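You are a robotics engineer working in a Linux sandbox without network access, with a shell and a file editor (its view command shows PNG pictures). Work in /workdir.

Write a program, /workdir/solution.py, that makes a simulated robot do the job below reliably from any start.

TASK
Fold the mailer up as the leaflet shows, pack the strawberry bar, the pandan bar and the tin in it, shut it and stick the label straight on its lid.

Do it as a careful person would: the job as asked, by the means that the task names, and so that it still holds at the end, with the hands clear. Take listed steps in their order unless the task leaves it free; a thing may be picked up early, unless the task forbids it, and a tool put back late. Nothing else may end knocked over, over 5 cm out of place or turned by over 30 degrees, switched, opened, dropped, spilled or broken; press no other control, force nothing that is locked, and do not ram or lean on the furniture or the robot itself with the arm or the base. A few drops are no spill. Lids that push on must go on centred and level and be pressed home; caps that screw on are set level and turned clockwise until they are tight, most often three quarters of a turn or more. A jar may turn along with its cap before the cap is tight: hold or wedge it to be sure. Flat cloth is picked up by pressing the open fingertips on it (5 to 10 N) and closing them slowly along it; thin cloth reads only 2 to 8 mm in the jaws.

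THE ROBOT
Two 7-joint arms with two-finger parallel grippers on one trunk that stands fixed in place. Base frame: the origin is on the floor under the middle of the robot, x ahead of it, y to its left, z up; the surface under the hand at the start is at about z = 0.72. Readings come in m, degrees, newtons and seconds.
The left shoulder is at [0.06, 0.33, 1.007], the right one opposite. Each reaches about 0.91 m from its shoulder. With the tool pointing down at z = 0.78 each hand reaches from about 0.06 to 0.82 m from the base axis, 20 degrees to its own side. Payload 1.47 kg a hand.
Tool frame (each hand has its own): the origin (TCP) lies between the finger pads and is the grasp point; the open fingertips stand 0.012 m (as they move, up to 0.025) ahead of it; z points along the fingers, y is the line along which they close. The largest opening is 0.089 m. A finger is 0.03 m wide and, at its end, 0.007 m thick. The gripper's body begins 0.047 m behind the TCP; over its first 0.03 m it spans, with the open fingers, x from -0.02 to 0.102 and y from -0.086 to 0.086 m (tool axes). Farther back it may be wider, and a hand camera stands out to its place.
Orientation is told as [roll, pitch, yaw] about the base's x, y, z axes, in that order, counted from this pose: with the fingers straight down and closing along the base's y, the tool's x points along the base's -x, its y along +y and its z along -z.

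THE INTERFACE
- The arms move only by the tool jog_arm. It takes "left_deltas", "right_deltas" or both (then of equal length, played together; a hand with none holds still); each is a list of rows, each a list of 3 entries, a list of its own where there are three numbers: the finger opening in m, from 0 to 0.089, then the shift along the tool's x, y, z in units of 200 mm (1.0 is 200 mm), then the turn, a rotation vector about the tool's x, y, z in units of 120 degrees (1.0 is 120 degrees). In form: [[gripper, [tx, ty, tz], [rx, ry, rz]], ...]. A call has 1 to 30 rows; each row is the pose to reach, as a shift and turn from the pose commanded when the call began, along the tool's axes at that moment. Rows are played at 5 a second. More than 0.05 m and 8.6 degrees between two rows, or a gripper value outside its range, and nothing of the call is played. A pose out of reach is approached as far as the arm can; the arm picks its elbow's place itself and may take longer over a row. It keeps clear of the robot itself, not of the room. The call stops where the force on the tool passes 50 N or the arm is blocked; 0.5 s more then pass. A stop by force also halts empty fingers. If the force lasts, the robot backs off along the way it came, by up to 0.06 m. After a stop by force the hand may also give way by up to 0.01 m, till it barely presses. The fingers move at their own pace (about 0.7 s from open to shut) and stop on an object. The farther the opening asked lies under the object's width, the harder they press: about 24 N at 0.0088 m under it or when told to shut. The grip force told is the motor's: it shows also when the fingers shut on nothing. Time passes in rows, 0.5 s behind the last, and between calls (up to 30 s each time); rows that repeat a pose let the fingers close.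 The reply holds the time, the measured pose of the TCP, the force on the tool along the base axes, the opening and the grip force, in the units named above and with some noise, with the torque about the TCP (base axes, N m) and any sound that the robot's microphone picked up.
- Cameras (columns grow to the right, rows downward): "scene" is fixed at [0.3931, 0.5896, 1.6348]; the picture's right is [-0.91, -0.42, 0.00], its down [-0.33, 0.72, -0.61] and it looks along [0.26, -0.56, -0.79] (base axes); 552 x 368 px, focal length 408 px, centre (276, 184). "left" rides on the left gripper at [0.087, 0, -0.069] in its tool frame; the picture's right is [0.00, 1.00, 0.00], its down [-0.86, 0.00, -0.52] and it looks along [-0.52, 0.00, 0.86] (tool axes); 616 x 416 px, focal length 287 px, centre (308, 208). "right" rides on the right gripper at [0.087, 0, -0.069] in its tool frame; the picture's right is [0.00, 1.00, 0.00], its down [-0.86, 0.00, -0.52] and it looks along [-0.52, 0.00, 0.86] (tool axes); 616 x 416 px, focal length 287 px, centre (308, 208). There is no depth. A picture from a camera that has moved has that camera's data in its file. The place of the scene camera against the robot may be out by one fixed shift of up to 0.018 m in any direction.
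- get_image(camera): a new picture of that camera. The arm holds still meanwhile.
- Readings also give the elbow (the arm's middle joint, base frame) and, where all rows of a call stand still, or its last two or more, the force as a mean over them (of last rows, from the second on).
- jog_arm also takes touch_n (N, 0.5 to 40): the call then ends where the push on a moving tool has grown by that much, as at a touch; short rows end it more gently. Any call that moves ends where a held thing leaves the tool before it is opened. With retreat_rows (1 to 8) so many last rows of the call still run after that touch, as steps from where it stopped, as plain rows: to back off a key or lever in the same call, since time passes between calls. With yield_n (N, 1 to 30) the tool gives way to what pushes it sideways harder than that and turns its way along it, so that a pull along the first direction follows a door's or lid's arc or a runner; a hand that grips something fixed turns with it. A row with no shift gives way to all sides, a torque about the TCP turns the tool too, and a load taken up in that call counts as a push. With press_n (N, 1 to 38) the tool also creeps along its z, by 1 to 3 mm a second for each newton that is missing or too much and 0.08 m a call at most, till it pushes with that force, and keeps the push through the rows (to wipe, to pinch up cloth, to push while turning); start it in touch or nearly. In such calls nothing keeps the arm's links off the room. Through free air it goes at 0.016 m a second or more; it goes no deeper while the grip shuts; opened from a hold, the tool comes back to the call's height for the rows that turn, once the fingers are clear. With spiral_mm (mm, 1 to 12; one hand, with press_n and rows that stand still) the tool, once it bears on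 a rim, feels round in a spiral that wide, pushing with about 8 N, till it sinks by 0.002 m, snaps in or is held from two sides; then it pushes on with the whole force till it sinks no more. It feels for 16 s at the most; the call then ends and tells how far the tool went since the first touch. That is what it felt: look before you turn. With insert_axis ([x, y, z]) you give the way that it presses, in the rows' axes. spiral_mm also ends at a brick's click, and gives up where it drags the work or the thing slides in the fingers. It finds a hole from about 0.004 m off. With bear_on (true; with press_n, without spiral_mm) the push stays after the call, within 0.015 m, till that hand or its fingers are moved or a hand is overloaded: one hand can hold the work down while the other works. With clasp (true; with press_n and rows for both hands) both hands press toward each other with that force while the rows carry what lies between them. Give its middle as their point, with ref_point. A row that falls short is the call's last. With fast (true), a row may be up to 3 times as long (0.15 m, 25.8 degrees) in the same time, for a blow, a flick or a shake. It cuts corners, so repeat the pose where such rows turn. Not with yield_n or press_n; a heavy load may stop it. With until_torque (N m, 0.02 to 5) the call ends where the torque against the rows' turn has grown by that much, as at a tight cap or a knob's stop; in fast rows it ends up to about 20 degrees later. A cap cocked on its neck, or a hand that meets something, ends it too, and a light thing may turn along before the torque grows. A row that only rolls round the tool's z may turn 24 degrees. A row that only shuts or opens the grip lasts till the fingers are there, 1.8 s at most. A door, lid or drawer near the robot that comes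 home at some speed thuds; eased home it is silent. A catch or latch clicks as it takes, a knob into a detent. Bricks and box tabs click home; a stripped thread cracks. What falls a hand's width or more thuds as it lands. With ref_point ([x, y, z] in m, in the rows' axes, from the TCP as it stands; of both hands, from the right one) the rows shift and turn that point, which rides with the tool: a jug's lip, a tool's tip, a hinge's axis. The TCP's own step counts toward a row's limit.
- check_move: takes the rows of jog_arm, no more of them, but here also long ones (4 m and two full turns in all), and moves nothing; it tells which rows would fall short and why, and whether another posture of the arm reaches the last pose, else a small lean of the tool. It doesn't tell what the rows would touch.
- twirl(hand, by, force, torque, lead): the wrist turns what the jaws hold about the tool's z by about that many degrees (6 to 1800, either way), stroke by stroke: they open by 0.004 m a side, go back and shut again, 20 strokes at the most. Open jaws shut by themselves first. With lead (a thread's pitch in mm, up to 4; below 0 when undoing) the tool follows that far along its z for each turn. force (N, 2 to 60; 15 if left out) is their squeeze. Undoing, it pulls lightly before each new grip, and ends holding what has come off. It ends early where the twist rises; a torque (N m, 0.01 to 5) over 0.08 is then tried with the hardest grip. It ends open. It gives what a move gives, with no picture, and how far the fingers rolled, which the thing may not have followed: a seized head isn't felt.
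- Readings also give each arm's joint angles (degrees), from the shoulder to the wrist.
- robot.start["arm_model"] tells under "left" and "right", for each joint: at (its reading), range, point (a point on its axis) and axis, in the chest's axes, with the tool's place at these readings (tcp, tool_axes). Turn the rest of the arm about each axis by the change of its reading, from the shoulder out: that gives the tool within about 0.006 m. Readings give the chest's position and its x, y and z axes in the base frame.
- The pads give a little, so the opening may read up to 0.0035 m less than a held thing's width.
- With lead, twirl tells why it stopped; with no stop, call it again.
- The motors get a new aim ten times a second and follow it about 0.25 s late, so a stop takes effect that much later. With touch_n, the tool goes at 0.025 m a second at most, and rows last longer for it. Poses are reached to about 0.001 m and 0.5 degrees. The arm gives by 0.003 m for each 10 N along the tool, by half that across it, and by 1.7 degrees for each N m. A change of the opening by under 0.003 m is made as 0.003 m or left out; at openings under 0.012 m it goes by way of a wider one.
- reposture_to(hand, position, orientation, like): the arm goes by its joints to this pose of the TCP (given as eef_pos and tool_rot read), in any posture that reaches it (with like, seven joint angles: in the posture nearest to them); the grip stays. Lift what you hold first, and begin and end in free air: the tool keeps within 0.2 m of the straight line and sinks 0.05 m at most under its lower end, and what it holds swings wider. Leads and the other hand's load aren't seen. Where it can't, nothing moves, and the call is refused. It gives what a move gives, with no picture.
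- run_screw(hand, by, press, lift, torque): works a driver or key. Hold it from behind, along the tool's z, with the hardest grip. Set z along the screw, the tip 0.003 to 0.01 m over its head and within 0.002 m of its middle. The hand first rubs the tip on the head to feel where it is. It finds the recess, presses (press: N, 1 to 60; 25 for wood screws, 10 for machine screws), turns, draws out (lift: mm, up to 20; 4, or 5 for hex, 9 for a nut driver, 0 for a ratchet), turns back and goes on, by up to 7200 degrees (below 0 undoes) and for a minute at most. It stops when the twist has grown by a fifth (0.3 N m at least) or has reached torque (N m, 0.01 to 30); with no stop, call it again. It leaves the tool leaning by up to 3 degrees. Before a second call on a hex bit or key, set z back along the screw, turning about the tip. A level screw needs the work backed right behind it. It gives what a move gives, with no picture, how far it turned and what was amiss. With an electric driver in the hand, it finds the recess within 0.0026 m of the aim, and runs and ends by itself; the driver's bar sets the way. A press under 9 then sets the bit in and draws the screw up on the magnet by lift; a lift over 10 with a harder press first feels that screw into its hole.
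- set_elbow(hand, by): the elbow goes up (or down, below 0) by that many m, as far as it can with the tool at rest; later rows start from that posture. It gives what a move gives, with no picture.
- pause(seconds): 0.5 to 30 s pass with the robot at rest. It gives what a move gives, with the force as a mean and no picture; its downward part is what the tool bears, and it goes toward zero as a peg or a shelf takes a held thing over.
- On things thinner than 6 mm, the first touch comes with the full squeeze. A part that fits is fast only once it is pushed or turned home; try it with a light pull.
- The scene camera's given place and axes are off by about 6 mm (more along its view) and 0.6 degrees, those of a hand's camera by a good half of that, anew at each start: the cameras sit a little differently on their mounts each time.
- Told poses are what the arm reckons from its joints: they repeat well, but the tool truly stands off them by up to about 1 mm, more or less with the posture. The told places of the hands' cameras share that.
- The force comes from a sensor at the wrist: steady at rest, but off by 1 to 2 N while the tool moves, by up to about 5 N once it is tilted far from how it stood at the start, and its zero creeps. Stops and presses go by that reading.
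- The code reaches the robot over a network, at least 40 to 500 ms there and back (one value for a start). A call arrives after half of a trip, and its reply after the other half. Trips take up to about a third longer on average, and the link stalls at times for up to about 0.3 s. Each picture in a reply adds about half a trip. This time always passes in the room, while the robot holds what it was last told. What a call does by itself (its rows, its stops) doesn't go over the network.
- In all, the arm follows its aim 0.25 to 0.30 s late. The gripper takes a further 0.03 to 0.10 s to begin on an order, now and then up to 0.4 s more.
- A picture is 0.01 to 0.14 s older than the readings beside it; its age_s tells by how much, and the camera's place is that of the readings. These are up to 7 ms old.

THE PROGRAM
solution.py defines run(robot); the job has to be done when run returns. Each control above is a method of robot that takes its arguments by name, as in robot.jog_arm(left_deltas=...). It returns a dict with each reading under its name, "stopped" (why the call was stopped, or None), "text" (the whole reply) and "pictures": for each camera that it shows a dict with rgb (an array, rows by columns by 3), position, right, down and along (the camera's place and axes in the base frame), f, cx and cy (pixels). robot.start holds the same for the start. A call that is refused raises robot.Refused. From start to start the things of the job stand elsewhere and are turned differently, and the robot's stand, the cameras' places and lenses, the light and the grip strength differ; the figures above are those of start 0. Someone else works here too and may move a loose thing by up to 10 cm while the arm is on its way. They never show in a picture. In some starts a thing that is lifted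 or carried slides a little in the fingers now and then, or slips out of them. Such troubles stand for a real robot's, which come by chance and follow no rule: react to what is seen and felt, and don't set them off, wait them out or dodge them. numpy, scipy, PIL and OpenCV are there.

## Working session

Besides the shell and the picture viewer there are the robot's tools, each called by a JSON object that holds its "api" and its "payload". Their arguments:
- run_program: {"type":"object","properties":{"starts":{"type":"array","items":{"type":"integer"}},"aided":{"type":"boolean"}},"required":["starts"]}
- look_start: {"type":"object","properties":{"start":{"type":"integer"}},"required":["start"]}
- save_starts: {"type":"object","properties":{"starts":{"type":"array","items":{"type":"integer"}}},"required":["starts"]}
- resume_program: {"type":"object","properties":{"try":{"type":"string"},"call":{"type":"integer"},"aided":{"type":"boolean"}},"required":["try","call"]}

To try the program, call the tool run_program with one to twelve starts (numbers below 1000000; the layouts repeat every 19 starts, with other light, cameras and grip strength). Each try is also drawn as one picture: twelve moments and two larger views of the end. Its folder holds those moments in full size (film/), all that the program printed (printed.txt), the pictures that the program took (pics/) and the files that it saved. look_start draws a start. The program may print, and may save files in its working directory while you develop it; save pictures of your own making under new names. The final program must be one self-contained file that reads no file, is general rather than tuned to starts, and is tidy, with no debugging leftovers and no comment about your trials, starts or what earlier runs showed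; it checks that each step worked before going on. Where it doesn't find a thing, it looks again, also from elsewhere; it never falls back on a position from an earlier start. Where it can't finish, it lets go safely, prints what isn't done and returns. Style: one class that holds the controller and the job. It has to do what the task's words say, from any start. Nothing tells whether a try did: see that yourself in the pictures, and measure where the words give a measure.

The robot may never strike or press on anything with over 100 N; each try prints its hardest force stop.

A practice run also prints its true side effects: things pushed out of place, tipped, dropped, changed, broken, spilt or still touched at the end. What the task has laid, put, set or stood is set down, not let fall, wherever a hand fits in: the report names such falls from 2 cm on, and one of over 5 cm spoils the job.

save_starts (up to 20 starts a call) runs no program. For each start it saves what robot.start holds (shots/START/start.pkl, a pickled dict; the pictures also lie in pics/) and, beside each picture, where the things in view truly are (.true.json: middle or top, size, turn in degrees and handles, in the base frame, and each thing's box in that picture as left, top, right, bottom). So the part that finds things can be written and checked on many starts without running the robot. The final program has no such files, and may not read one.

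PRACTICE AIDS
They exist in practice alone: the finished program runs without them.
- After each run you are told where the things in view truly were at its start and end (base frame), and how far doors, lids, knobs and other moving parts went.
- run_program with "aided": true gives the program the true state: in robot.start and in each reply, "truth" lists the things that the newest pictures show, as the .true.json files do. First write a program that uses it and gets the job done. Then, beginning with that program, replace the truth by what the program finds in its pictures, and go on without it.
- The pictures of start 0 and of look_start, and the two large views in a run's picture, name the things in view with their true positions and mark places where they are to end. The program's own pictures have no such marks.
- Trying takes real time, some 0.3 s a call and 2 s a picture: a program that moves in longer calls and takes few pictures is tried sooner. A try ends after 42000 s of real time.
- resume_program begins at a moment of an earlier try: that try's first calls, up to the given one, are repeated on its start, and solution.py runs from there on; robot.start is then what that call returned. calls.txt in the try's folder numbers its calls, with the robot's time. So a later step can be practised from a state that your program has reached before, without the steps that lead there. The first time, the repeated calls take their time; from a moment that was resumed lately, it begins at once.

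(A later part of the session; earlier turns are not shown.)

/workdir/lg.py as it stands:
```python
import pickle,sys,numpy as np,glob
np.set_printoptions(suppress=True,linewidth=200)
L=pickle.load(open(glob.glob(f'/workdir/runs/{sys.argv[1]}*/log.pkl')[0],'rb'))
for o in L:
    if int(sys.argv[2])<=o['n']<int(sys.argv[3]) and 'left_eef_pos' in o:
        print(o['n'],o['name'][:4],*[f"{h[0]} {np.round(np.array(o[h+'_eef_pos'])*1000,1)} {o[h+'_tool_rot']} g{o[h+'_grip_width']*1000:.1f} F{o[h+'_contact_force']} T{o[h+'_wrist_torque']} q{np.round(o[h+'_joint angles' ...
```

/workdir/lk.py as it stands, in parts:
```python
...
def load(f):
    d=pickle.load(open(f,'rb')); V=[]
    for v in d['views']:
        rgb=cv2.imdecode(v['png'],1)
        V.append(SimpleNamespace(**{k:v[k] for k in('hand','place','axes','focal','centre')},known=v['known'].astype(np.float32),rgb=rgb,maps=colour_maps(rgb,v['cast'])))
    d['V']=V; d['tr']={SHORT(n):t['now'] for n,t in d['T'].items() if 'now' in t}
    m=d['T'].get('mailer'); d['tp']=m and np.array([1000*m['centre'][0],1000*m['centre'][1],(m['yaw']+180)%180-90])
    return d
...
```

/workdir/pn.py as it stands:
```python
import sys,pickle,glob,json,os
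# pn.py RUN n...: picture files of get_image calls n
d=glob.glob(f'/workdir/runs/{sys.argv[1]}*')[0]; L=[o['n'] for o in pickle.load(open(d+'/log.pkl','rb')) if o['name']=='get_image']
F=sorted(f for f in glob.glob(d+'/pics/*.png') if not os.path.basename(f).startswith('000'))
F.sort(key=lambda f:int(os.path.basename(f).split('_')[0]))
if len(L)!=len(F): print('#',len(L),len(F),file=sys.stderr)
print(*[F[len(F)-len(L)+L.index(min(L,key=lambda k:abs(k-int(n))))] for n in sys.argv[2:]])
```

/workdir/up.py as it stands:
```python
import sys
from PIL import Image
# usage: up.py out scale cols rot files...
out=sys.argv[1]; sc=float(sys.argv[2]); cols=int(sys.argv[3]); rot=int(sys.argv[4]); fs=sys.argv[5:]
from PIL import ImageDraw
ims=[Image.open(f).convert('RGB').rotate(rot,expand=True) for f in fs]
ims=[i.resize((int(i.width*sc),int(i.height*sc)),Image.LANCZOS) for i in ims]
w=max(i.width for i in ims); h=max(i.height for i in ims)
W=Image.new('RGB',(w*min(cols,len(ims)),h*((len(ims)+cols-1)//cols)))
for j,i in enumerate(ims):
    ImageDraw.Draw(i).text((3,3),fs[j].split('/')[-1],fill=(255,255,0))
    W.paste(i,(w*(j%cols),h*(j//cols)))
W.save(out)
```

{"api": "run_program", "payload": {"starts": [57,58,59,60], "aided": true}}

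```text
start 57: the program ran to its end; ended at 1330 s after 657 calls; force stops 0; side effects: none; picture: runs/071_start57/film.png
truly, at the start (base frame, m): mailer middle [0.498, 0.005, 0.721], turned -72.0 degrees; strawberry bar middle [0.67, -0.221, 0.735], turned -121.0 degrees; mailer inside top [0.501, 0.006, 0.723], turned -72.0 degrees; pandan bar middle [0.735, -0.257, 0.735], turned -118.0 degrees; tin middle [0.65, -0.333, 0.738], turned -119.0 degrees; label middle [0.713, 0.31, 0.795], turned -79.0 degrees; mailer left outer wall middle [0.457, 0.13, 0.721], turned to -0.0 degrees (shut 90.0, open 0.0); mailer left wall top middle [0.445, 0.169, 0.721], turned to 0.0 degrees (shut 90.0, open 0.0); mailer left back ear middle [0.55, 0.143, 0.721], turned to 0.0 degrees (shut 90.0, open 0.0); mailer left inner wall middle [0.433, 0.207, 0.721], turned to 0.0 degrees (shut 90.0, open 0.0); mailer left front ear middle [0.374, 0.087, 0.721], turned to -0.0 degrees (shut 90.0, open 0.0); mailer back wall middle [0.587, 0.034, 0.721], turned to -0.0 degrees (shut 90.0, open 0.0); mailer left lid wing middle [0.641, 0.167, 0.721], turned to 0.0 degrees (shut 90.0, open 0.0); mailer front wall middle [0.408, -0.023, 0.721], turned to -0.0 degrees (shut 90.0, open 0.0); mailer lid middle [0.675, 0.062, 0.721], turned to 0.0 degrees (shut 90.0, open 0.0); mailer right front ear middle [0.445, -0.133, 0.721], turned to -0.0 degrees (shut 90.0, open 0.0)
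truly, at the end (base frame, m): label middle [0.464, -0.043, 0.796], turned -94.0 degrees; barcode reader middle [0.49, 0.59, 0.742], turned -30.0 degrees; mailer right wall top middle [0.457, -0.114, 0.796], turned to 92.6 degrees (shut 90.0, open 0.0); mailer right outer wall middle [0.457, -0.118, 0.759], turned to 89.6 degrees (shut 90.0, open 0.0); mailer right lid wing middle [0.46, -0.106, 0.766], turned to 90.4 degrees (shut 90.0, open 0.0); mailer left outer wall middle [0.469, 0.069, 0.759], turned to 89.7 degrees (shut 90.0, open 0.0)
truly, parts that move: mailer left outer wall turns from 90 (shut) to 0 (open) degrees: -0 at the start, -0 to 90.3 on the way, 89.7 at the end; mailer left wall top turns from 90 (shut) to 0 (open) degrees: 0 at the start, -0.4 to 98 on the way, 93.7 at the end; mailer left back ear turns from 90 (shut) to 0 (open) degrees: 0 at the start, -73.6 to 154.5 on the way, 89.5 at the end; mailer left inner wall turns from 90 (shut) to 0 (open) degrees: 0 at the start, -0.1 to 106.6 on the way, 85.7 at the end; mailer left front ear turns from 90 (shut) to 0 (open) degrees: -0 at the start, -64.6 to 157.1 on the way, 89.5 at the end; mailer back wall turns from 90 (shut) to 0 (open) degrees: -0 at the start, -0 to 161.1 on the way, 90.9 at the end; mailer left lid wing turns from 90 (shut) to 0 (open) degrees: 0 at the start, -0.6 to 154.2 on the way, 90.4 at the end; mailer front wall turns from 90 (shut) to 0 (open) degrees: -0 at the start, -0 to 158.7 on the way, 89.4 at the end
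str [ 3 54 12] -2 t0; pan [  5 -53  12] 1 t0; tin [-17   1  15] -83 t0
lab dabbed g 30.0 lab [  2 -19  76] -90 t2: F -0.9 -1.4 0.1 g 30/0 |

start 58: the program ran to its end; ended at 1395 s after 687 calls; force stops 0; side effects: none; picture: runs/071_start58/film.png
truly, at the start (base frame, m): mailer middle [0.372, -0.025, 0.721], turned -97.0 degrees; strawberry bar middle [0.545, -0.291, 0.735], turned -102.0 degrees; mailer inside top [0.376, -0.025, 0.723], turned -97.0 degrees; pandan bar middle [0.618, -0.303, 0.735], turned -99.0 degrees; tin middle [0.561, -0.403, 0.738], turned -100.0 degrees; label middle [0.544, 0.245, 0.795], turned -93.0 degrees; mailer left outer wall middle [0.388, 0.105, 0.721], turned to -0.0 degrees (shut 90.0, open 0.0); near empty carton flap middle [0.779, -0.234, 1.004], turned to 212.0 degrees (shut 0.0, open 190.0); mailer left back ear middle [0.478, 0.078, 0.721], turned to 0.0 degrees (shut 90.0, open 0.0); mailer left wall top middle [0.394, 0.146, 0.721], turned to 0.0 degrees (shut 90.0, open 0.0); mailer back wall middle [0.466, -0.036, 0.721], turned to -0.0 degrees (shut 90.0, open 0.0); mailer left front ear middle [0.295, 0.101, 0.721], turned to -0.0 degrees (shut 90.0, open 0.0); sample board middle [0.568, -0.335, 0.723], turned -100.0 degrees; mailer front wall middle [0.279, -0.013, 0.721], turned to 0.0 degrees (shut 90.0, open 0.0); mailer left inner wall middle [0.399, 0.186, 0.721], turned to 0.0 degrees (shut 90.0, open 0.0); mailer left lid wing middle [0.57, 0.061, 0.721], turned to 0.0 degrees (shut 90.0, open 0.0)
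truly, at the end (base frame, m): label middle [0.451, -0.043, 0.796], turned -98.0 degrees; barcode reader middle [0.34, 0.49, 0.742], turned -30.0 degrees; sample board middle [0.568, -0.335, 0.723], turned -100.0 degrees; mailer right wall top middle [0.439, -0.115, 0.796], turned to 90.5 degrees (shut 90.0, open 0.0); label feeder middle [0.581, 0.243, 0.757], turned -93.0 degrees; mailer right outer wall middle [0.438, -0.118, 0.759], turned to 89.6 degrees (shut 90.0, open 0.0); mailer right lid wing middle [0.442, -0.107, 0.766], turned to 90.7 degrees (shut 90.0, open 0.0); strawberry wafer pack middle [0.52, 0.635, 0.731], turned -86.0 degrees; mailer left wall top middle [0.463, 0.064, 0.796], turned to 93.6 degrees (shut 90.0, open 0.0); yellow t-shirt middle [0.671, 0.503, 0.752], its own corners (two of the hem, then the upper outer ends) [[0.675, 0.424, 0.721], [0.667, 0.496, 0.721], [0.769, 0.552, 0.721], [0.594, 0.448, 0.721]], the middle of its top edge [0.694, 0.587, 0.725], 21% lying open; near empty carton flap middle [0.779, -0.234, 1.004], turned to 212.0 degrees (shut 0.0, open 190.0); mailer left outer wall middle [0.463, 0.067, 0.759], turned to 89.7 degrees (shut 90.0, open 0.0)
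truly, parts that move: mailer left outer wall turns from 90 (shut) to 0 (open) degrees: -0 at the start, -0 to 90.3 on the way, 89.7 at the end; near empty carton flap turns from 0 (shut) to 190 (open) degrees: 212 at the start, 212 to 212 on the way, 212 at the end; mailer left back ear turns from 90 (shut) to 0 (open) degrees: 0 at the start, -72.5 to 153.7 on the way, 89.5 at the end; mailer left wall top turns from 90 (shut) to 0 (open) degrees: 0 at the start, 0 to 97.9 on the way, 93.6 at the end; mailer back wall turns from 90 (shut) to 0 (open) degrees: -0 at the start, -0 to 160.8 on the way, 90.9 at the end; mailer left front ear turns from 90 (shut) to 0 (open) degrees: -0 at the start, -65.6 to 156.6 on the way, 89.5 at the end; mailer front wall turns from 90 (shut) to 0 (open) degrees: 0 at the start, 0 to 158.9 on the way, 89.4 at the end; mailer left inner wall turns from 90 (shut) to 0 (open) degrees: 0 at the start, 0 to 108.4 on the way, 85.9 at the end
str [ 5 53 12] 0 t0; pan [  6 -52  12] 0 t0; tin [-17   1  15] 0 t0
lab dabbed g 30.0 lab [  2 -17  76] -90 t2: F -0.6 0.3 0.0 g 30/0 |

start 59: the program ran to its end; ended at 1430 s after 654 calls; force stops 0; side effects: none; picture: runs/071_start59/film.png
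truly, at the start (base frame, m): mailer middle [0.453, 0.088, 0.721], turned -94.0 degrees; strawberry bar middle [0.649, -0.159, 0.735], turned -86.0 degrees; mailer inside top [0.457, 0.088, 0.723], turned -94.0 degrees; pandan bar middle [0.722, -0.151, 0.735], turned -83.0 degrees; tin middle [0.696, -0.263, 0.738], turned -84.0 degrees; label middle [0.652, 0.405, 0.795], turned -113.0 degrees; mailer right inner wall middle [0.439, -0.123, 0.721], turned to 0.0 degrees (shut 90.0, open 0.0); mailer right wall top middle [0.442, -0.083, 0.721], turned to 0.0 degrees (shut 90.0, open 0.0); mailer left outer wall middle [0.461, 0.219, 0.721], turned to -0.0 degrees (shut 90.0, open 0.0); mailer left front ear middle [0.368, 0.209, 0.721], turned to -0.0 degrees (shut 90.0, open 0.0); mailer right outer wall middle [0.444, -0.043, 0.721], turned to -0.0 degrees (shut 90.0, open 0.0); mailer left wall top middle [0.464, 0.26, 0.721], turned to 0.0 degrees (shut 90.0, open 0.0); mailer front wall middle [0.359, 0.094, 0.721], turned to -0.0 degrees (shut 90.0, open 0.0); mailer left back ear middle [0.553, 0.197, 0.721], turned to 0.0 degrees (shut 90.0, open 0.0); mailer left inner wall middle [0.467, 0.3, 0.721], turned to 0.0 degrees (shut 90.0, open 0.0); mailer right front ear middle [0.353, -0.021, 0.721], turned to -0.0 degrees (shut 90.0, open 0.0)
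truly, at the end (base frame, m): label middle [0.45, -0.042, 0.796], turned -99.0 degrees; mailer right wall top middle [0.439, -0.114, 0.796], turned to 92.0 degrees (shut 90.0, open 0.0); barcode reader middle [0.44, 0.64, 0.742], turned -30.0 degrees; mailer right outer wall middle [0.438, -0.118, 0.759], turned to 89.6 degrees (shut 90.0, open 0.0); mailer right lid wing middle [0.442, -0.106, 0.766], turned to 91.3 degrees (shut 90.0, open 0.0); mailer right inner wall middle [0.439, -0.111, 0.759], turned to 87.5 degrees (shut 90.0, open 0.0); label feeder middle [0.686, 0.39, 0.757], turned -113.0 degrees; mailer left wall top middle [0.464, 0.064, 0.796], turned to 90.8 degrees (shut 90.0, open 0.0); mailer left outer wall middle [0.464, 0.068, 0.759], turned to 89.6 degrees (shut 90.0, open 0.0)
truly, parts that move: mailer right inner wall turns from 90 (shut) to 0 (open) degrees: 0 at the start, 0 to 108.9 on the way, 87.5 at the end; mailer right wall top turns from 90 (shut) to 0 (open) degrees: 0 at the start, -0.4 to 98 on the way, 92 at the end; mailer left outer wall turns from 90 (shut) to 0 (open) degrees: -0 at the start, -0 to 90.3 on the way, 89.6 at the end; mailer left front ear turns from 90 (shut) to 0 (open) degrees: -0 at the start, -66.7 to 153.2 on the way, 89.5 at the end; mailer right outer wall turns from 90 (shut) to 0 (open) degrees: -0 at the start, -0 to 90.3 on the way, 89.6 at the end; mailer left wall top turns from 90 (shut) to 0 (open) degrees: 0 at the start, 0 to 92 on the way, 90.8 at the end; mailer front wall turns from 90 (shut) to 0 (open) degrees: -0 at the start, -0 to 159.3 on the way, 89.4 at the end; mailer left back ear turns from 90 (shut) to 0 (open) degrees: 0 at the start, -74.5 to 152.9 on the way, 89.5 at the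 end
str [ 5 52 12] 0 t0; pan [  5 -52  12] 0 t0; tin [-16   1  15] 1 t0
lab dabbed g 29.9 lab [  1 -17  76] 89 t2: F 1.0 -0.5 -0.2 g 30/0 |

start 60: the program ran to its end; ended at 990 s after 564 calls; force stops 0; side effects: none; picture: runs/071_start60/film.png
truly, at the start (base frame, m): mailer middle [0.424, 0.041, 0.721], turned -94.0 degrees; strawberry bar middle [0.528, -0.361, 0.735], turned -4.0 degrees; mailer inside top [0.428, 0.041, 0.723], turned -94.0 degrees; pandan bar middle [0.531, -0.287, 0.735], turned -1.0 degrees; tin middle [0.637, -0.331, 0.738], turned -2.0 degrees; label middle [0.532, 0.311, 0.795], turned -101.0 degrees; mailer right inner wall middle [0.41, -0.171, 0.721], turned to 0.0 degrees (shut 90.0, open 0.0); mailer left outer wall middle [0.433, 0.172, 0.721], turned to -0.0 degrees (shut 90.0, open 0.0); sample board middle [0.569, -0.333, 0.723], turned -2.0 degrees; mailer right wall top middle [0.412, -0.131, 0.721], turned to 0.0 degrees (shut 90.0, open 0.0); mailer left back ear middle [0.524, 0.15, 0.721], turned to 0.0 degrees (shut 90.0, open 0.0); mailer left wall top middle [0.436, 0.212, 0.721], turned to 0.0 degrees (shut 90.0, open 0.0); mailer back wall middle [0.518, 0.034, 0.721], turned to -0.0 degrees (shut 90.0, open 0.0); mailer left front ear middle [0.34, 0.162, 0.721], turned to -0.0 degrees (shut 90.0, open 0.0); mailer right outer wall middle [0.415, -0.09, 0.721], turned to -0.0 degrees (shut 90.0, open 0.0); mailer right back ear middle [0.509, -0.08, 0.721], turned to 0.0 degrees (shut 90.0, open 0.0)
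truly, at the end (base frame, m): mailer middle [0.45, -0.002, 0.721], turned -98.0 degrees; strawberry bar middle [0.459, 0.049, 0.732], turned -8.0 degrees; mailer inside top [0.454, -0.002, 0.723], turned -98.0 degrees; pandan bar middle [0.446, -0.055, 0.732], turned -8.0 degrees; label middle [0.532, 0.311, 0.795], turned -101.0 degrees; mailer right lid wing middle [0.492, -0.119, 0.851], turned to 0.0 degrees (shut 90.0, open 0.0); label feeder middle [0.568, 0.303, 0.757], turned -101.0 degrees; sample board middle [0.569, -0.333, 0.723], turned -2.0 degrees; mailer left lid wing middle [0.523, 0.099, 0.851], turned to -0.4 degrees (shut 90.0, open 0.0); mailer right wall top middle [0.438, -0.091, 0.797], turned to 90.0 degrees (shut 90.0, open 0.0); mailer left wall top middle [0.462, 0.088, 0.796], turned to 91.9 degrees (shut 90.0, open 0.0); mailer tuck flap middle [0.509, -0.01, 0.94], turned to 0.0 degrees (shut 90.0, open 0.0); mailer right outer wall middle [0.437, -0.094, 0.759], turned to 89.6 degrees (shut 90.0, open 0.0); mailer right inner wall middle [0.438, -0.087, 0.76], turned to 89.5 degrees (shut 90.0, open 0.0); mailer left outer wall middle [0.463, 0.091, 0.759], turned to 89.6 degrees (shut 90.0, open 0.0)
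truly, parts that move: mailer right inner wall turns from 90 (shut) to 0 (open) degrees: 0 at the start, 0 to 109.2 on the way, 89.5 at the end; mailer left outer wall turns from 90 (shut) to 0 (open) degrees: -0 at the start, -0 to 90.3 on the way, 89.6 at the end; mailer right wall top turns from 90 (shut) to 0 (open) degrees: 0 at the start, -0.3 to 91.1 on the way, 90 at the end; mailer left back ear turns from 90 (shut) to 0 (open) degrees: 0 at the start, -73.3 to 155.5 on the way, 89.5 at the end; mailer left wall top turns from 90 (shut) to 0 (open) degrees: 0 at the start, -0.4 to 98.1 on the way, 91.9 at the end; mailer back wall turns from 90 (shut) to 0 (open) degrees: -0 at the start, -0 to 161 on the way, 89.4 at the end; mailer left front ear turns from 90 (shut) to 0 (open) degrees: -0 at the start, -71.4 to 157.3 on the way, 89.5 at the end; mailer right outer wall turns from 90 (shut) to 0 (open) degrees: -0 at the start, -0 to 90.3 on the way, 89.6 at the end
look@161 s0.90 err [ 0.8 -1.  -0.4] front=0(0)
slip [1.2 1.  3.9] 0.57 true centre [-0.3  0.4 -1.3] t3: F 0.4 -0.9 -0.6 g 42/18 | 
  !520 heard: thud, thud / stopped (right hand): the held thing left the tool; the commanded pose is now the measured one
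Trying again: the tin is not in the hand.
Trying again: the right arm cannot reach its work.
Trying again: the right arm cannot reach its work.
Trying again: the right arm cannot reach its work.
Trying again: the right arm cannot reach its work.
Trying again: the right arm cannot reach its work.
Giving up: the right arm cannot reach its work. Not done: pack the bars and the tin, shut the lid, stick the label on straight.
```

```bash
cd /workdir; sed -n '/== front/,/== side @/p' runs/071_start60/trace.txt | cut -c1-150 | head -12; sed -n '/== pack/,$p' runs/071_start60/trace.txt | cut -c1-150; python3 lg.py 071_start60 514 524 right | sed 's/ T\[[^]]*\]//g' | cut -c1-200; grep -h "lab\|pressed\|ring\|down\|slip" runs/071_start5[789]/trace.txt | cut -c1-90
```

```text
== front @119 t=208
119 room front -1 [406.  24.   6.] -> [406.  24.   6.] cost 1.1
144 edge [ 1.7 -0.   0.2]: F -6.7 -3.2 1.5 g 89/1 | back=96 Lbe=-38 Lw=1 | 0 -3 1 -84.0 t0
146 scooped: F -6.7 1.5 0.8 g 89/1 |  | 0 -3 1 -84.0 t0
148 front up: F -0.3 0.6 0.2 g 22/0 |  | 1 -3 1 -84.0 t0
look@161 s0.90 err [ 0.8 -1.  -0.4] front=0(0)
161 room front -1 [407.  24.   7.] -> [407.  24.   7.] cost 1.1
184 edge [ 0.3 -0.   0.2]: F -8.2 -4.7 2.2 g 89/1 |  | -0 -3 1 -83.0 t0
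186 scooped: F -6.3 0.5 0.2 g 89/1 | front=6 | -0 -3 1 -83.0 t0
188 front up: F -3.2 -0.3 -0.2 g 22/2 | front=89 | -0 -3 1 -83.0 t0
look@201 s0.91 err [ 0.7 -1.1 -0.4] front=35(36)
201 room front -1 [407.  25.   7.] -> [407.  25.   7.] cost 1.1
== pack @434 t=776
434 room pack 1 [439. -64.   0.] -> [450.  -2.  -8.] cost 1.0
look@449 s0.98 err [-0.4 -0.5 -0. ] 
449 room pack 1 [450.  -3.  -8.] -> [450.  -3.  -8.] cost 0.1
453 spot str [ 528. -362.  175.] 0.89 1.00 err [-0.  -1.5]: F 0.1 -0.3 0.2 g 0/23 |  | 450 -2 1 -98.0 t0
457 spot str [ 528. -362.  175.] 0.90 0.71 err [-0.5 -0.9]: F -0.1 -0.7 0.4 g 66/0 | back=89 | 450 -2 1 -98.0 t0
461 grip: F -0.1 -0.5 0.5 g 42/18 |  | 450 -2 1 -98.0 t0
462 lifted: F 0.2 -0.9 -0.3 g 42/18 |  | 450 -2 1 -98.0 t0
467 slip [0.5 0.7 0. ] 0.82 true centre [-0.2 -0.1 -0.1] t0: F 0.1 -0.5 -0.5 g 42/18 | Li=88 Ltop=92
468 low: F 0.1 -0.6 -0.2 g 42/18 | 
469 down 0.1: F 0.4 -0.7 0.1 g 42/18 | 
471 pushed: F -0.8 -0.9 0.2 g 48/0 | 
478 spot str [461.  48. 172.] 0.88 0.96 err [1.8 0.1]: F 0.2 -0.3 0.0 g 0/23 | 
481 spot pan [ 531. -287.   -1.] 0.93 0.96 err [-0.1 -0.1]: F 0.1 -0.8 0.0 g 0/23 |  | 450 -2 1 -98.0 t0
485 spot pan [ 531. -287.   -1.] 0.92 0.41 err [ 0.1 -0.1]: F 0.0 -1.0 0.3 g 66/0 |  | 450 -2 1 -98.0 t0
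489 grip: F 0.3 -0.8 0.2 g 42/18 |  | 450 -2 1 -98.0 t0
490 lifted: F 0.3 -0.8 -0.3 g 42/18 |  | 450 -2 1 -98.0 t0
495 slip [1.2 1.  3.9] 0.57 true centre [-0.3  0.4 -1.3] t3: F 0.4 -0.9 -0.6 g 42/18 | 
496 low: F 0.4 -0.8 -0.2 g 42/18 | 
497 down 1.0: F 0.4 -0.8 0.6 g 42/19 | 
499 pushed: F 0.9 -0.2 -0.4 g 48/0 | 
506 spot pan [447. -56. 171.] 0.82 0.83 err [ 1.4 -1. ]: F 0.2 -0.3 0.0 g 0/21 | 
509 spot tin [ 639. -332.   -1.] 0.85 0.89 err [ 1.5 -1.1]: F 0.0 -0.6 0.3 g 0/22 |  | 450 -2 1 -98.0 t0
513 spot tin [ 637. -330.   -2.] 0.75 0.90 err [-0.   0.6]: F 0.0 -0.8 0.0 g 76/0 |  | 450 -2 1 -98.0 t0
517 grip: F 0.0 -1.0 0.5 g 52/18 |  | 450 -2 1 -98.0 t0
518 lifted: F 0.2 -0.8 -0.3 g 52/18 |  | 450 -2 1 -98.0 t0
  !520 heard: thud, thud / stopped (right hand): the held thing left the tool; the commanded pose is now the measured one
530 ring 0.27: F -0.4 0.1 -0.5 g 0/23 | 
533 ring 0.26: F -0.5 0.3 -0.7 g 0/23 | 
536 ring 0.26: F -0.4 0.0 -0.7 g 0/23 | 
539 ring 0.28: F -0.4 0.1 -0.6 g 0/22 | 
542 ring 0.27: F -0.3 0.1 -0.7 g 0/22 | 
545 ring 0.25: F -0.5 0.0 -0.7 g 0/23 | 
548 ring 0.26: F -0.5 0.1 -0.7 g 0/22 | 
551 ring 0.26: F -0.5 0.1 -0.6 g 0/22 | 
554 ring 0.25: F -0.4 -0.1 -0.7 g 0/23 | 
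557 ring 0.26: F -0.4 0.0 -0.6 g 0/23 | 
560 ring 0.24: F -0.4 0.2 -0.6 g 0/23 | 
563 ring 0.27: F -0.2 0.1 -0.5 g 0/22 | 
514 jog_ r [ 636.5 -331.4  794.3] [0.2, -3.0, 85.0] g76.0 F[0.2, -0.5, 0.2] q[ -1  33   0 102   4  46  91]
515 jog_ r [ 637.4 -331.4  758.3] [0.1, -3.0, 85.0] g76.0 F[-0.1, -0.9, 0.2] q[ -1  37   0 102   4  41  91]
516 jog_ r [ 637.4 -331.4  758.4] [0.1, -3.0, 85.0] g55.9 F[0.0, -0.8, 0.1] q[ -1  37   0 102   4  41  91]
517 jog_ r [ 637.5 -331.4  758.5] [0.1, -3.0, 85.0] g52.0 F[0.0, -1.0, 0.5] q[ -1  36   0 102   4  41  91]
518 jog_ r [ 636.9 -331.2  788.2] [0.1, -3.0, 85.0] g52.0 F[0.2, -0.8, -0.3] q[ -1  33   0 102   4  45  91]
519 jog_ r [ 636.5 -331.7 1049. ] [0.3, -3.0, 85.0] g52.0 F[0.2, -1.0, -0.8] q[ 0 20 -2 77  4 83 93]
520 repo r [ 543.2 -119.3 1055.4] [-0.1, -2.9, -136.0] g48.8 F[0.3, 1.6, 0.9] q[ 22  12   2  87  -1  84 -20]
521 repo r [ 379.6 -400.2 1050.3] [-0.1, 0.0, 179.7] g48.8 F[0.0, -0.6, 0.2] q[-12 -30  -1 131   0  79 -12]
522 repo r [ 402.2    4.3 1050.2] [0.0, -3.0, -8.1] g48.8 F[0.3, -0.8, 0.5] q[  37   -2    8  106   -2   74 -126]
523 jog_ r [402.4   4.5 885.7] [0.0, -3.0, -8.1] g48.8 F[0.4, -0.9, 0.0] q[  36    6    9  124   -5   48 -124]
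40 label [715.4 310.6  11.5] 0.75 0.74 err [2.4 0.6 0.5]
435 slip [ 0.2  0.3 -0.1] 1.00 true centre [ 0.1 -0.5  0. ] t0: F 0.1 0.3 0.1 g 42/19 | 
437 down 0.1: F 0.5 0.6 0.6 g 42/18 | 
463 slip [0.7 1.  0.5] 0.89 true centre [ 1.8 -0.3 -0.2] t0: F 0.5 0.4 -0.2 g 42/18 | 
465 down 0.8: F 0.5 0.3 0.0 g 42/18 | 
491 down 8.1: F 0.8 0.6 -0.5 g 52/17 | 
498 ring 0.86: F -0.8 -0.6 -0.1 g 0/23 | 
586 pressed -2.9: F -1.0 1.4 1.3 g 0/22 | lid=92 tuck=88
== label @587 t=1206
592 label [712.3 310.7  11.3] 0.77 0.48 err [-0.7  0.7  0.3]
597 lab pinch g 0.5 lab [230 351  85] -75 t0: F -4.6 0.1 1.5 g 0/24 |  | -310 -279 1 -94.0
599 lab up g 0.5 lab [187 343 185] -81 t54: F -1.5 -0.4 0.0 g 0/24 |  | -310 -279 1 -94.0 
602 lab laid g 0.5 lab [  2 -19  86] -90 t0: F -1.0 -1.4 0.1 g 0/24 | 
605 label [464.2 -42.6  -4.5] 0.60 0.79 err [ 0.2  1.4 -0.5]
615 lab free g 30.0 lab [  1 -19  77] -90 t2: F -1.1 -1.3 -0.3 g 30/0 | 
651 lab dabbed g 30.0 lab [  2 -19  76] -90 t2: F -0.9 -1.4 0.1 g 30/0 | 
655 label [463.7 -42.8  -3.3] 0.71 0.89 err [-0.3  0.2  0.7]
38 label [543.8 244.5  -3.4] 0.71 0.67 err [-0.2 -0.5 -0.4]
449 slip [ 0.6  1.  -0.3] 0.86 true centre [ 2.2  1.  -0.4] t0: F 1.3 -1.2 -0.7 g 42/18 | 
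451 down 1.2: F 1.2 -1.2 0.2 g 42/18 | 
477 slip [1.7 2.6 1.4] 0.96 true centre [ 2.8  1.  -0.7] t0: F 1.3 -1.1 -0.7 g 42/18 | 
479 down 2.4: F 1.3 -1.4 -0.7 g 42/18 | 
505 down 8.6: F 1.3 -1.3 0.1 g 52/16 | 
512 ring 0.86: F -0.1 0.4 -0.1 g 0/22 | 
615 pressed -3.3: F -3.1 -2.2 8.5 g 0/21 | lid=92 tuck=88
== label @616 t=1269
621 label [543.7 244.5  -2.9] 0.73 0.81 err [-0.3 -0.5  0.1]
626 lab pinch g 0.4 lab [ 54 281  85] -85 t0: F -2.2 0.6 0.7 g 0/23 |  | -79 -275 1 -98.0 
628 lab up g 0.4 lab [ 16 282 185] -90 t54: F 0.1 0.1 -0.6 g 0/23 |  | -79 -275 1 -98.0 t0
631 lab laid g 0.4 lab [  1 -17  87] -90 t2: F 0.4 0.7 -0.1 g 0/22 | 
634 label [452.  -43.1  -8.5] 0.64 0.69 err [ 1.  -0.1 -0.5]
645 lab free g 30.0 lab [  1 -17  76] -90 t2: F -0.5 0.3 -0.7 g 30/0 | 
681 lab dabbed g 30.0 lab [  2 -17  76] -90 t2: F -0.6 0.3 0.0 g 30/0 | 
685 label [450.8 -43.6  -7.2] 0.75 0.87 err [-0.2 -0.6  0.8]
40 label [649.3 404.5 -33.6] 0.67 0.14 err [ -2.7  -0.5 -10.6]
432 slip [0.9 1.5 0.2] 0.85 true centre [ 3.1 -0.5 -0. ] t0: F 0.8 1.4 0.2 g 42/5 | 
434 down 0.0: F -0.1 0.3 3.6 g 42/5 | 
460 slip [0.6 1.  0.2] 0.74 true centre [ 2.5 -0.5 -0.3] t0: F 0.3 0.8 0.1 g 42/6 | 
462 down 0.0: F 0.8 0.6 3.1 g 42/6 | 
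488 down 9.0: F 0.3 1.0 1.0 g 52/6 | 
495 ring 0.88: F 0.8 -0.5 -0.1 g 0/18 | 
583 pressed -3.3: F 1.0 1.0 1.5 g 0/17 | back=91 lid=92 tuck=88
== label @584 t=1297
589 label [651.5 404.  -22.8] 0.72 0.79 err [-0.5 -1.   0.2]
594 lab pinch g 0.3 lab [139 452  85] 75 t0: F -0.2 -0.3 0.7 g 0/18 |  | -19 -473 1 -98.0 
596 lab up g 0.3 lab [102 467 185] 69 t54: F 2.8 -0.5 -0.5 g 0/17 |  | -19 -473 1 -98.0 t0
599 lab laid g 0.3 lab [  1 -17  86] 89 t1: F 1.8 -1.5 -0.8 g 0/18 | 
602 label [451.3 -41.3  -8.5] 0.65 0.70 err [1.3 0.7 0.5]
612 lab free g 29.9 lab [  1 -17  76] 89 t2: F 1.0 -0.6 -0.1 g 30/0 | 
648 lab dabbed g 29.9 lab [  1 -17  76] 89 t2: F 1.0 -0.5 -0.2 g 30/0 | 
652 label [450.6 -41.1  -7.9] 0.78 0.91 err [0.6 0.9 1.1]
```

View /workdir/runs/071_start60/film.png

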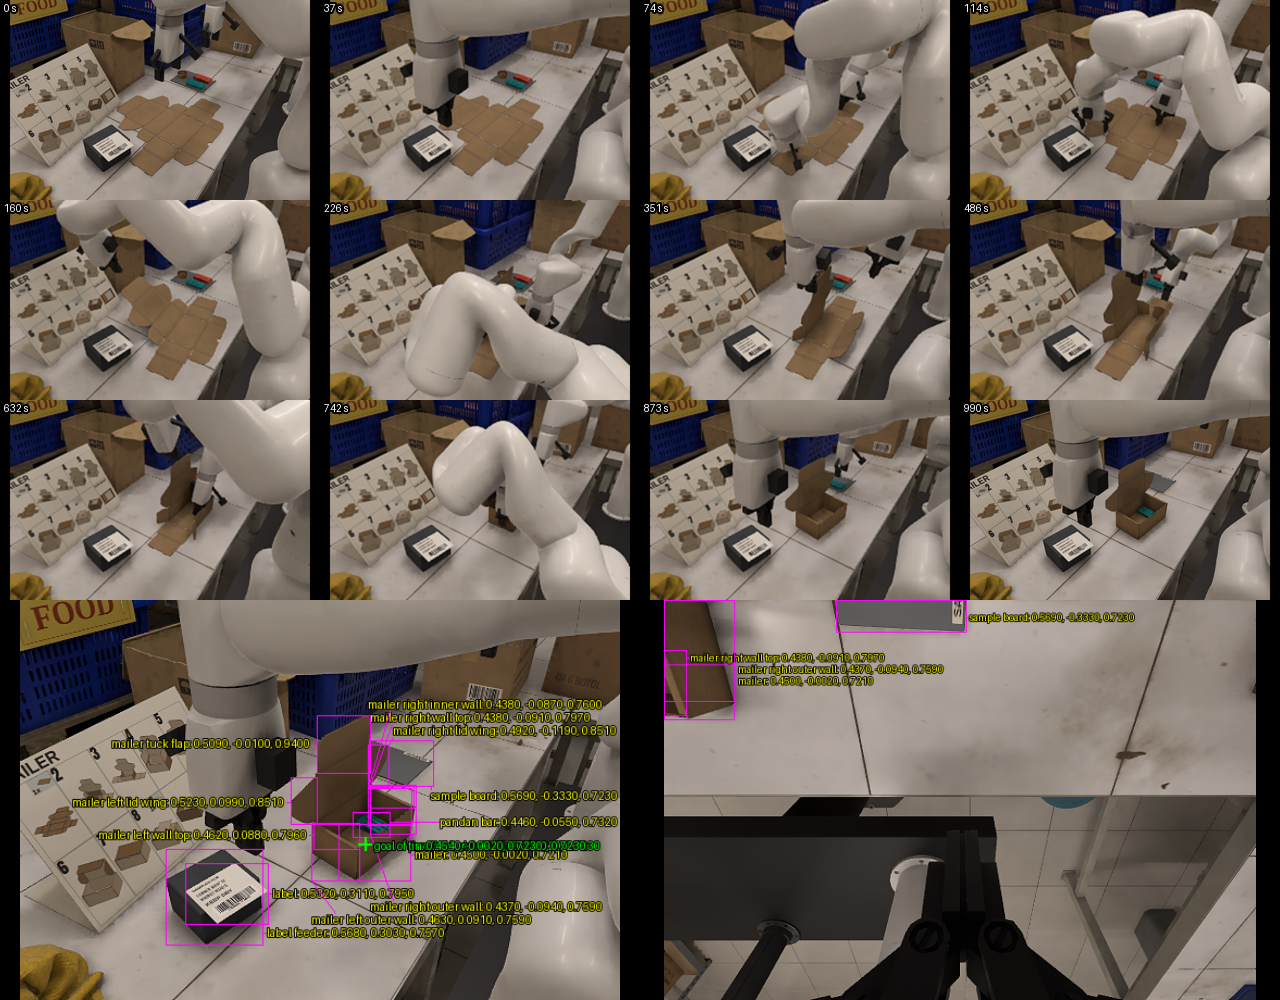

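```bash
cd /workdir && python3 - <<'E'
import pickle
L=pickle.load(open('runs/071_start60/log.pkl','rb'))
for o in L:
    if o['n']>515:
        t=[t for t in o.get('truth') or [] if t['name']=='tin']
        if t: print(o['n'],o['name'],t[0]['centre'],t[0]['tilt'])
print([o['text'] for o in L if o['n']==520][0][-900:])
E
grep -n "" runs/071_start60/calls.txt | sed -n 517,523p | cut -c1-100; python3 up.py v/a.png 1 2 180 $(python3 pn.py 071_start60 530 533) runs/071_start60/pics/$(ls runs/071_start60/pics | grep scene.png | tail -1)
```

```text
516 jog_arm [0.637, -0.331, 0.738] 0
517 jog_arm [0.637, -0.331, 0.738] 0
518 jog_arm [0.637, -0.331, 0.768] 0
519 jog_arm [0.636, -0.331, 1.029] 0
520 reposture_to [0.523, -0.102, 0.737] 8
521 reposture_to [0.522, -0.101, 0.732] 0
522 reposture_to [0.522, -0.101, 0.732] 0
523 jog_arm [0.522, -0.101, 0.732] 0
524 jog_arm [0.522, -0.101, 0.732] 0
525 jog_arm [0.522, -0.101, 0.732] 0
526 jog_arm [0.522, -0.101, 0.732] 0
527 reposture_to [0.522, -0.101, 0.732] 0
528 jog_arm [0.522, -0.101, 0.732] 0
529 pause [0.522, -0.101, 0.732] 0
530 get_image [0.522, -0.101, 0.732] 0
531 reposture_to [0.522, -0.101, 0.732] 0
532 pause [0.522, -0.101, 0.732] 0
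533 get_image [0.522, -0.101, 0.732] 0
534 reposture_to [0.522, -0.101, 0.732] 0
535 pause [0.522, -0.101, 0.732] 0
536 get_image [0.522, -0.101, 0.732] 0
537 reposture_to [0.522, -0.101, 0.732] 0
538 pause [0.522, -0.101, 0.732] 0
539 get_image [0.522, -0.101, 0.732] 0
540 reposture_to [0.522, -0.101, 0.732] 0
541 pause [0.522, -0.101, 0.732] 0
542 get_image [0.522, -0.101, 0.732] 0
543 reposture_to [0.522, -0.101, 0.732] 0
544 pause [0.522, -0.101, 0.732] 0
545 get_image [0.522, -0.101, 0.732] 0
546 reposture_to [0.522, -0.101, 0.732] 0
547 pause [0.522, -0.101, 0.732] 0
548 get_image [0.522, -0.101, 0.732] 0
549 reposture_to [0.522, -0.101, 0.732] 0
550 pause [0.522, -0.101, 0.732] 0
551 get_image [0.522, -0.101, 0.732] 0
552 reposture_to [0.522, -0.101, 0.732] 0
553 pause [0.522, -0.101, 0.732] 0
554 get_image [0.522, -0.101, 0.732] 0
555 reposture_to [0.522, -0.101, 0.732] 0
556 pause [0.522, -0.101, 0.732] 0
557 get_image [0.522, -0.101, 0.732] 0
558 reposture_to [0.522, -0.101, 0.732] 0
559 pause [0.522, -0.101, 0.732] 0
560 get_image [0.522, -0.101, 0.732] 0
561 reposture_to [0.522, -0.101, 0.732] 0
562 pause [0.522, -0.101, 0.732] 0
563 get_image [0.522, -0.101, 0.732] 0
564 reposture_to [0.522, -0.101, 0.732] 0
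time_s: 938.2
left_eef_pos: [0.3799, 0.4008, 1.0494]
left_tool_rot: [0.1, 0.0, 180.0]
left_contact_force: [-1.0, 0.6, -0.7]
left_wrist_torque: [-0.05, -0.15, -0.01]
left_grip_width: 0.0
left_finger_force: 22.8
left_joint angles: [-11.1, -29.6, -1.0, 130.9, -0.4, 78.7, -12.0]
left_elbow: [-0.037, 0.3119, 1.2879]
right_eef_pos: [0.5432, -0.1193, 1.0554]
right_tool_rot: [-0.1, -2.9, -136.0]
right_contact_force: [0.3, 1.6, 0.9]
right_wrist_torque: [-0.12, 0.14, 0.01]
right_grip_width: 0.0488
right_finger_force: 0.0
right_joint angles: [22.5, 12.1, 1.6, 86.9, -1.2, 83.8, -19.8]
right_elbow: [0.1639, -0.285, 1.282]
chest position: [-0.0003, 0.0004, 1.0068]
chest axes: [[1.0, 0.0001, 0.0003], [-0.0001, 1.0, -0.0006], [-0.0003, 0.0006, 1.0]]
heard: thud, thud
stopped (right hand): the held thing left the tool; the commanded pose is now the measured one
517:517 931.3 s jog_arm
518:518 933.1 s jog_arm
519:519 935.0 s jog_arm
520:520 938.2 s reposture_to
521:521 940.0 s reposture_to
522:522 943.1 s reposture_to
523:523 945.1 s jog_arm
```

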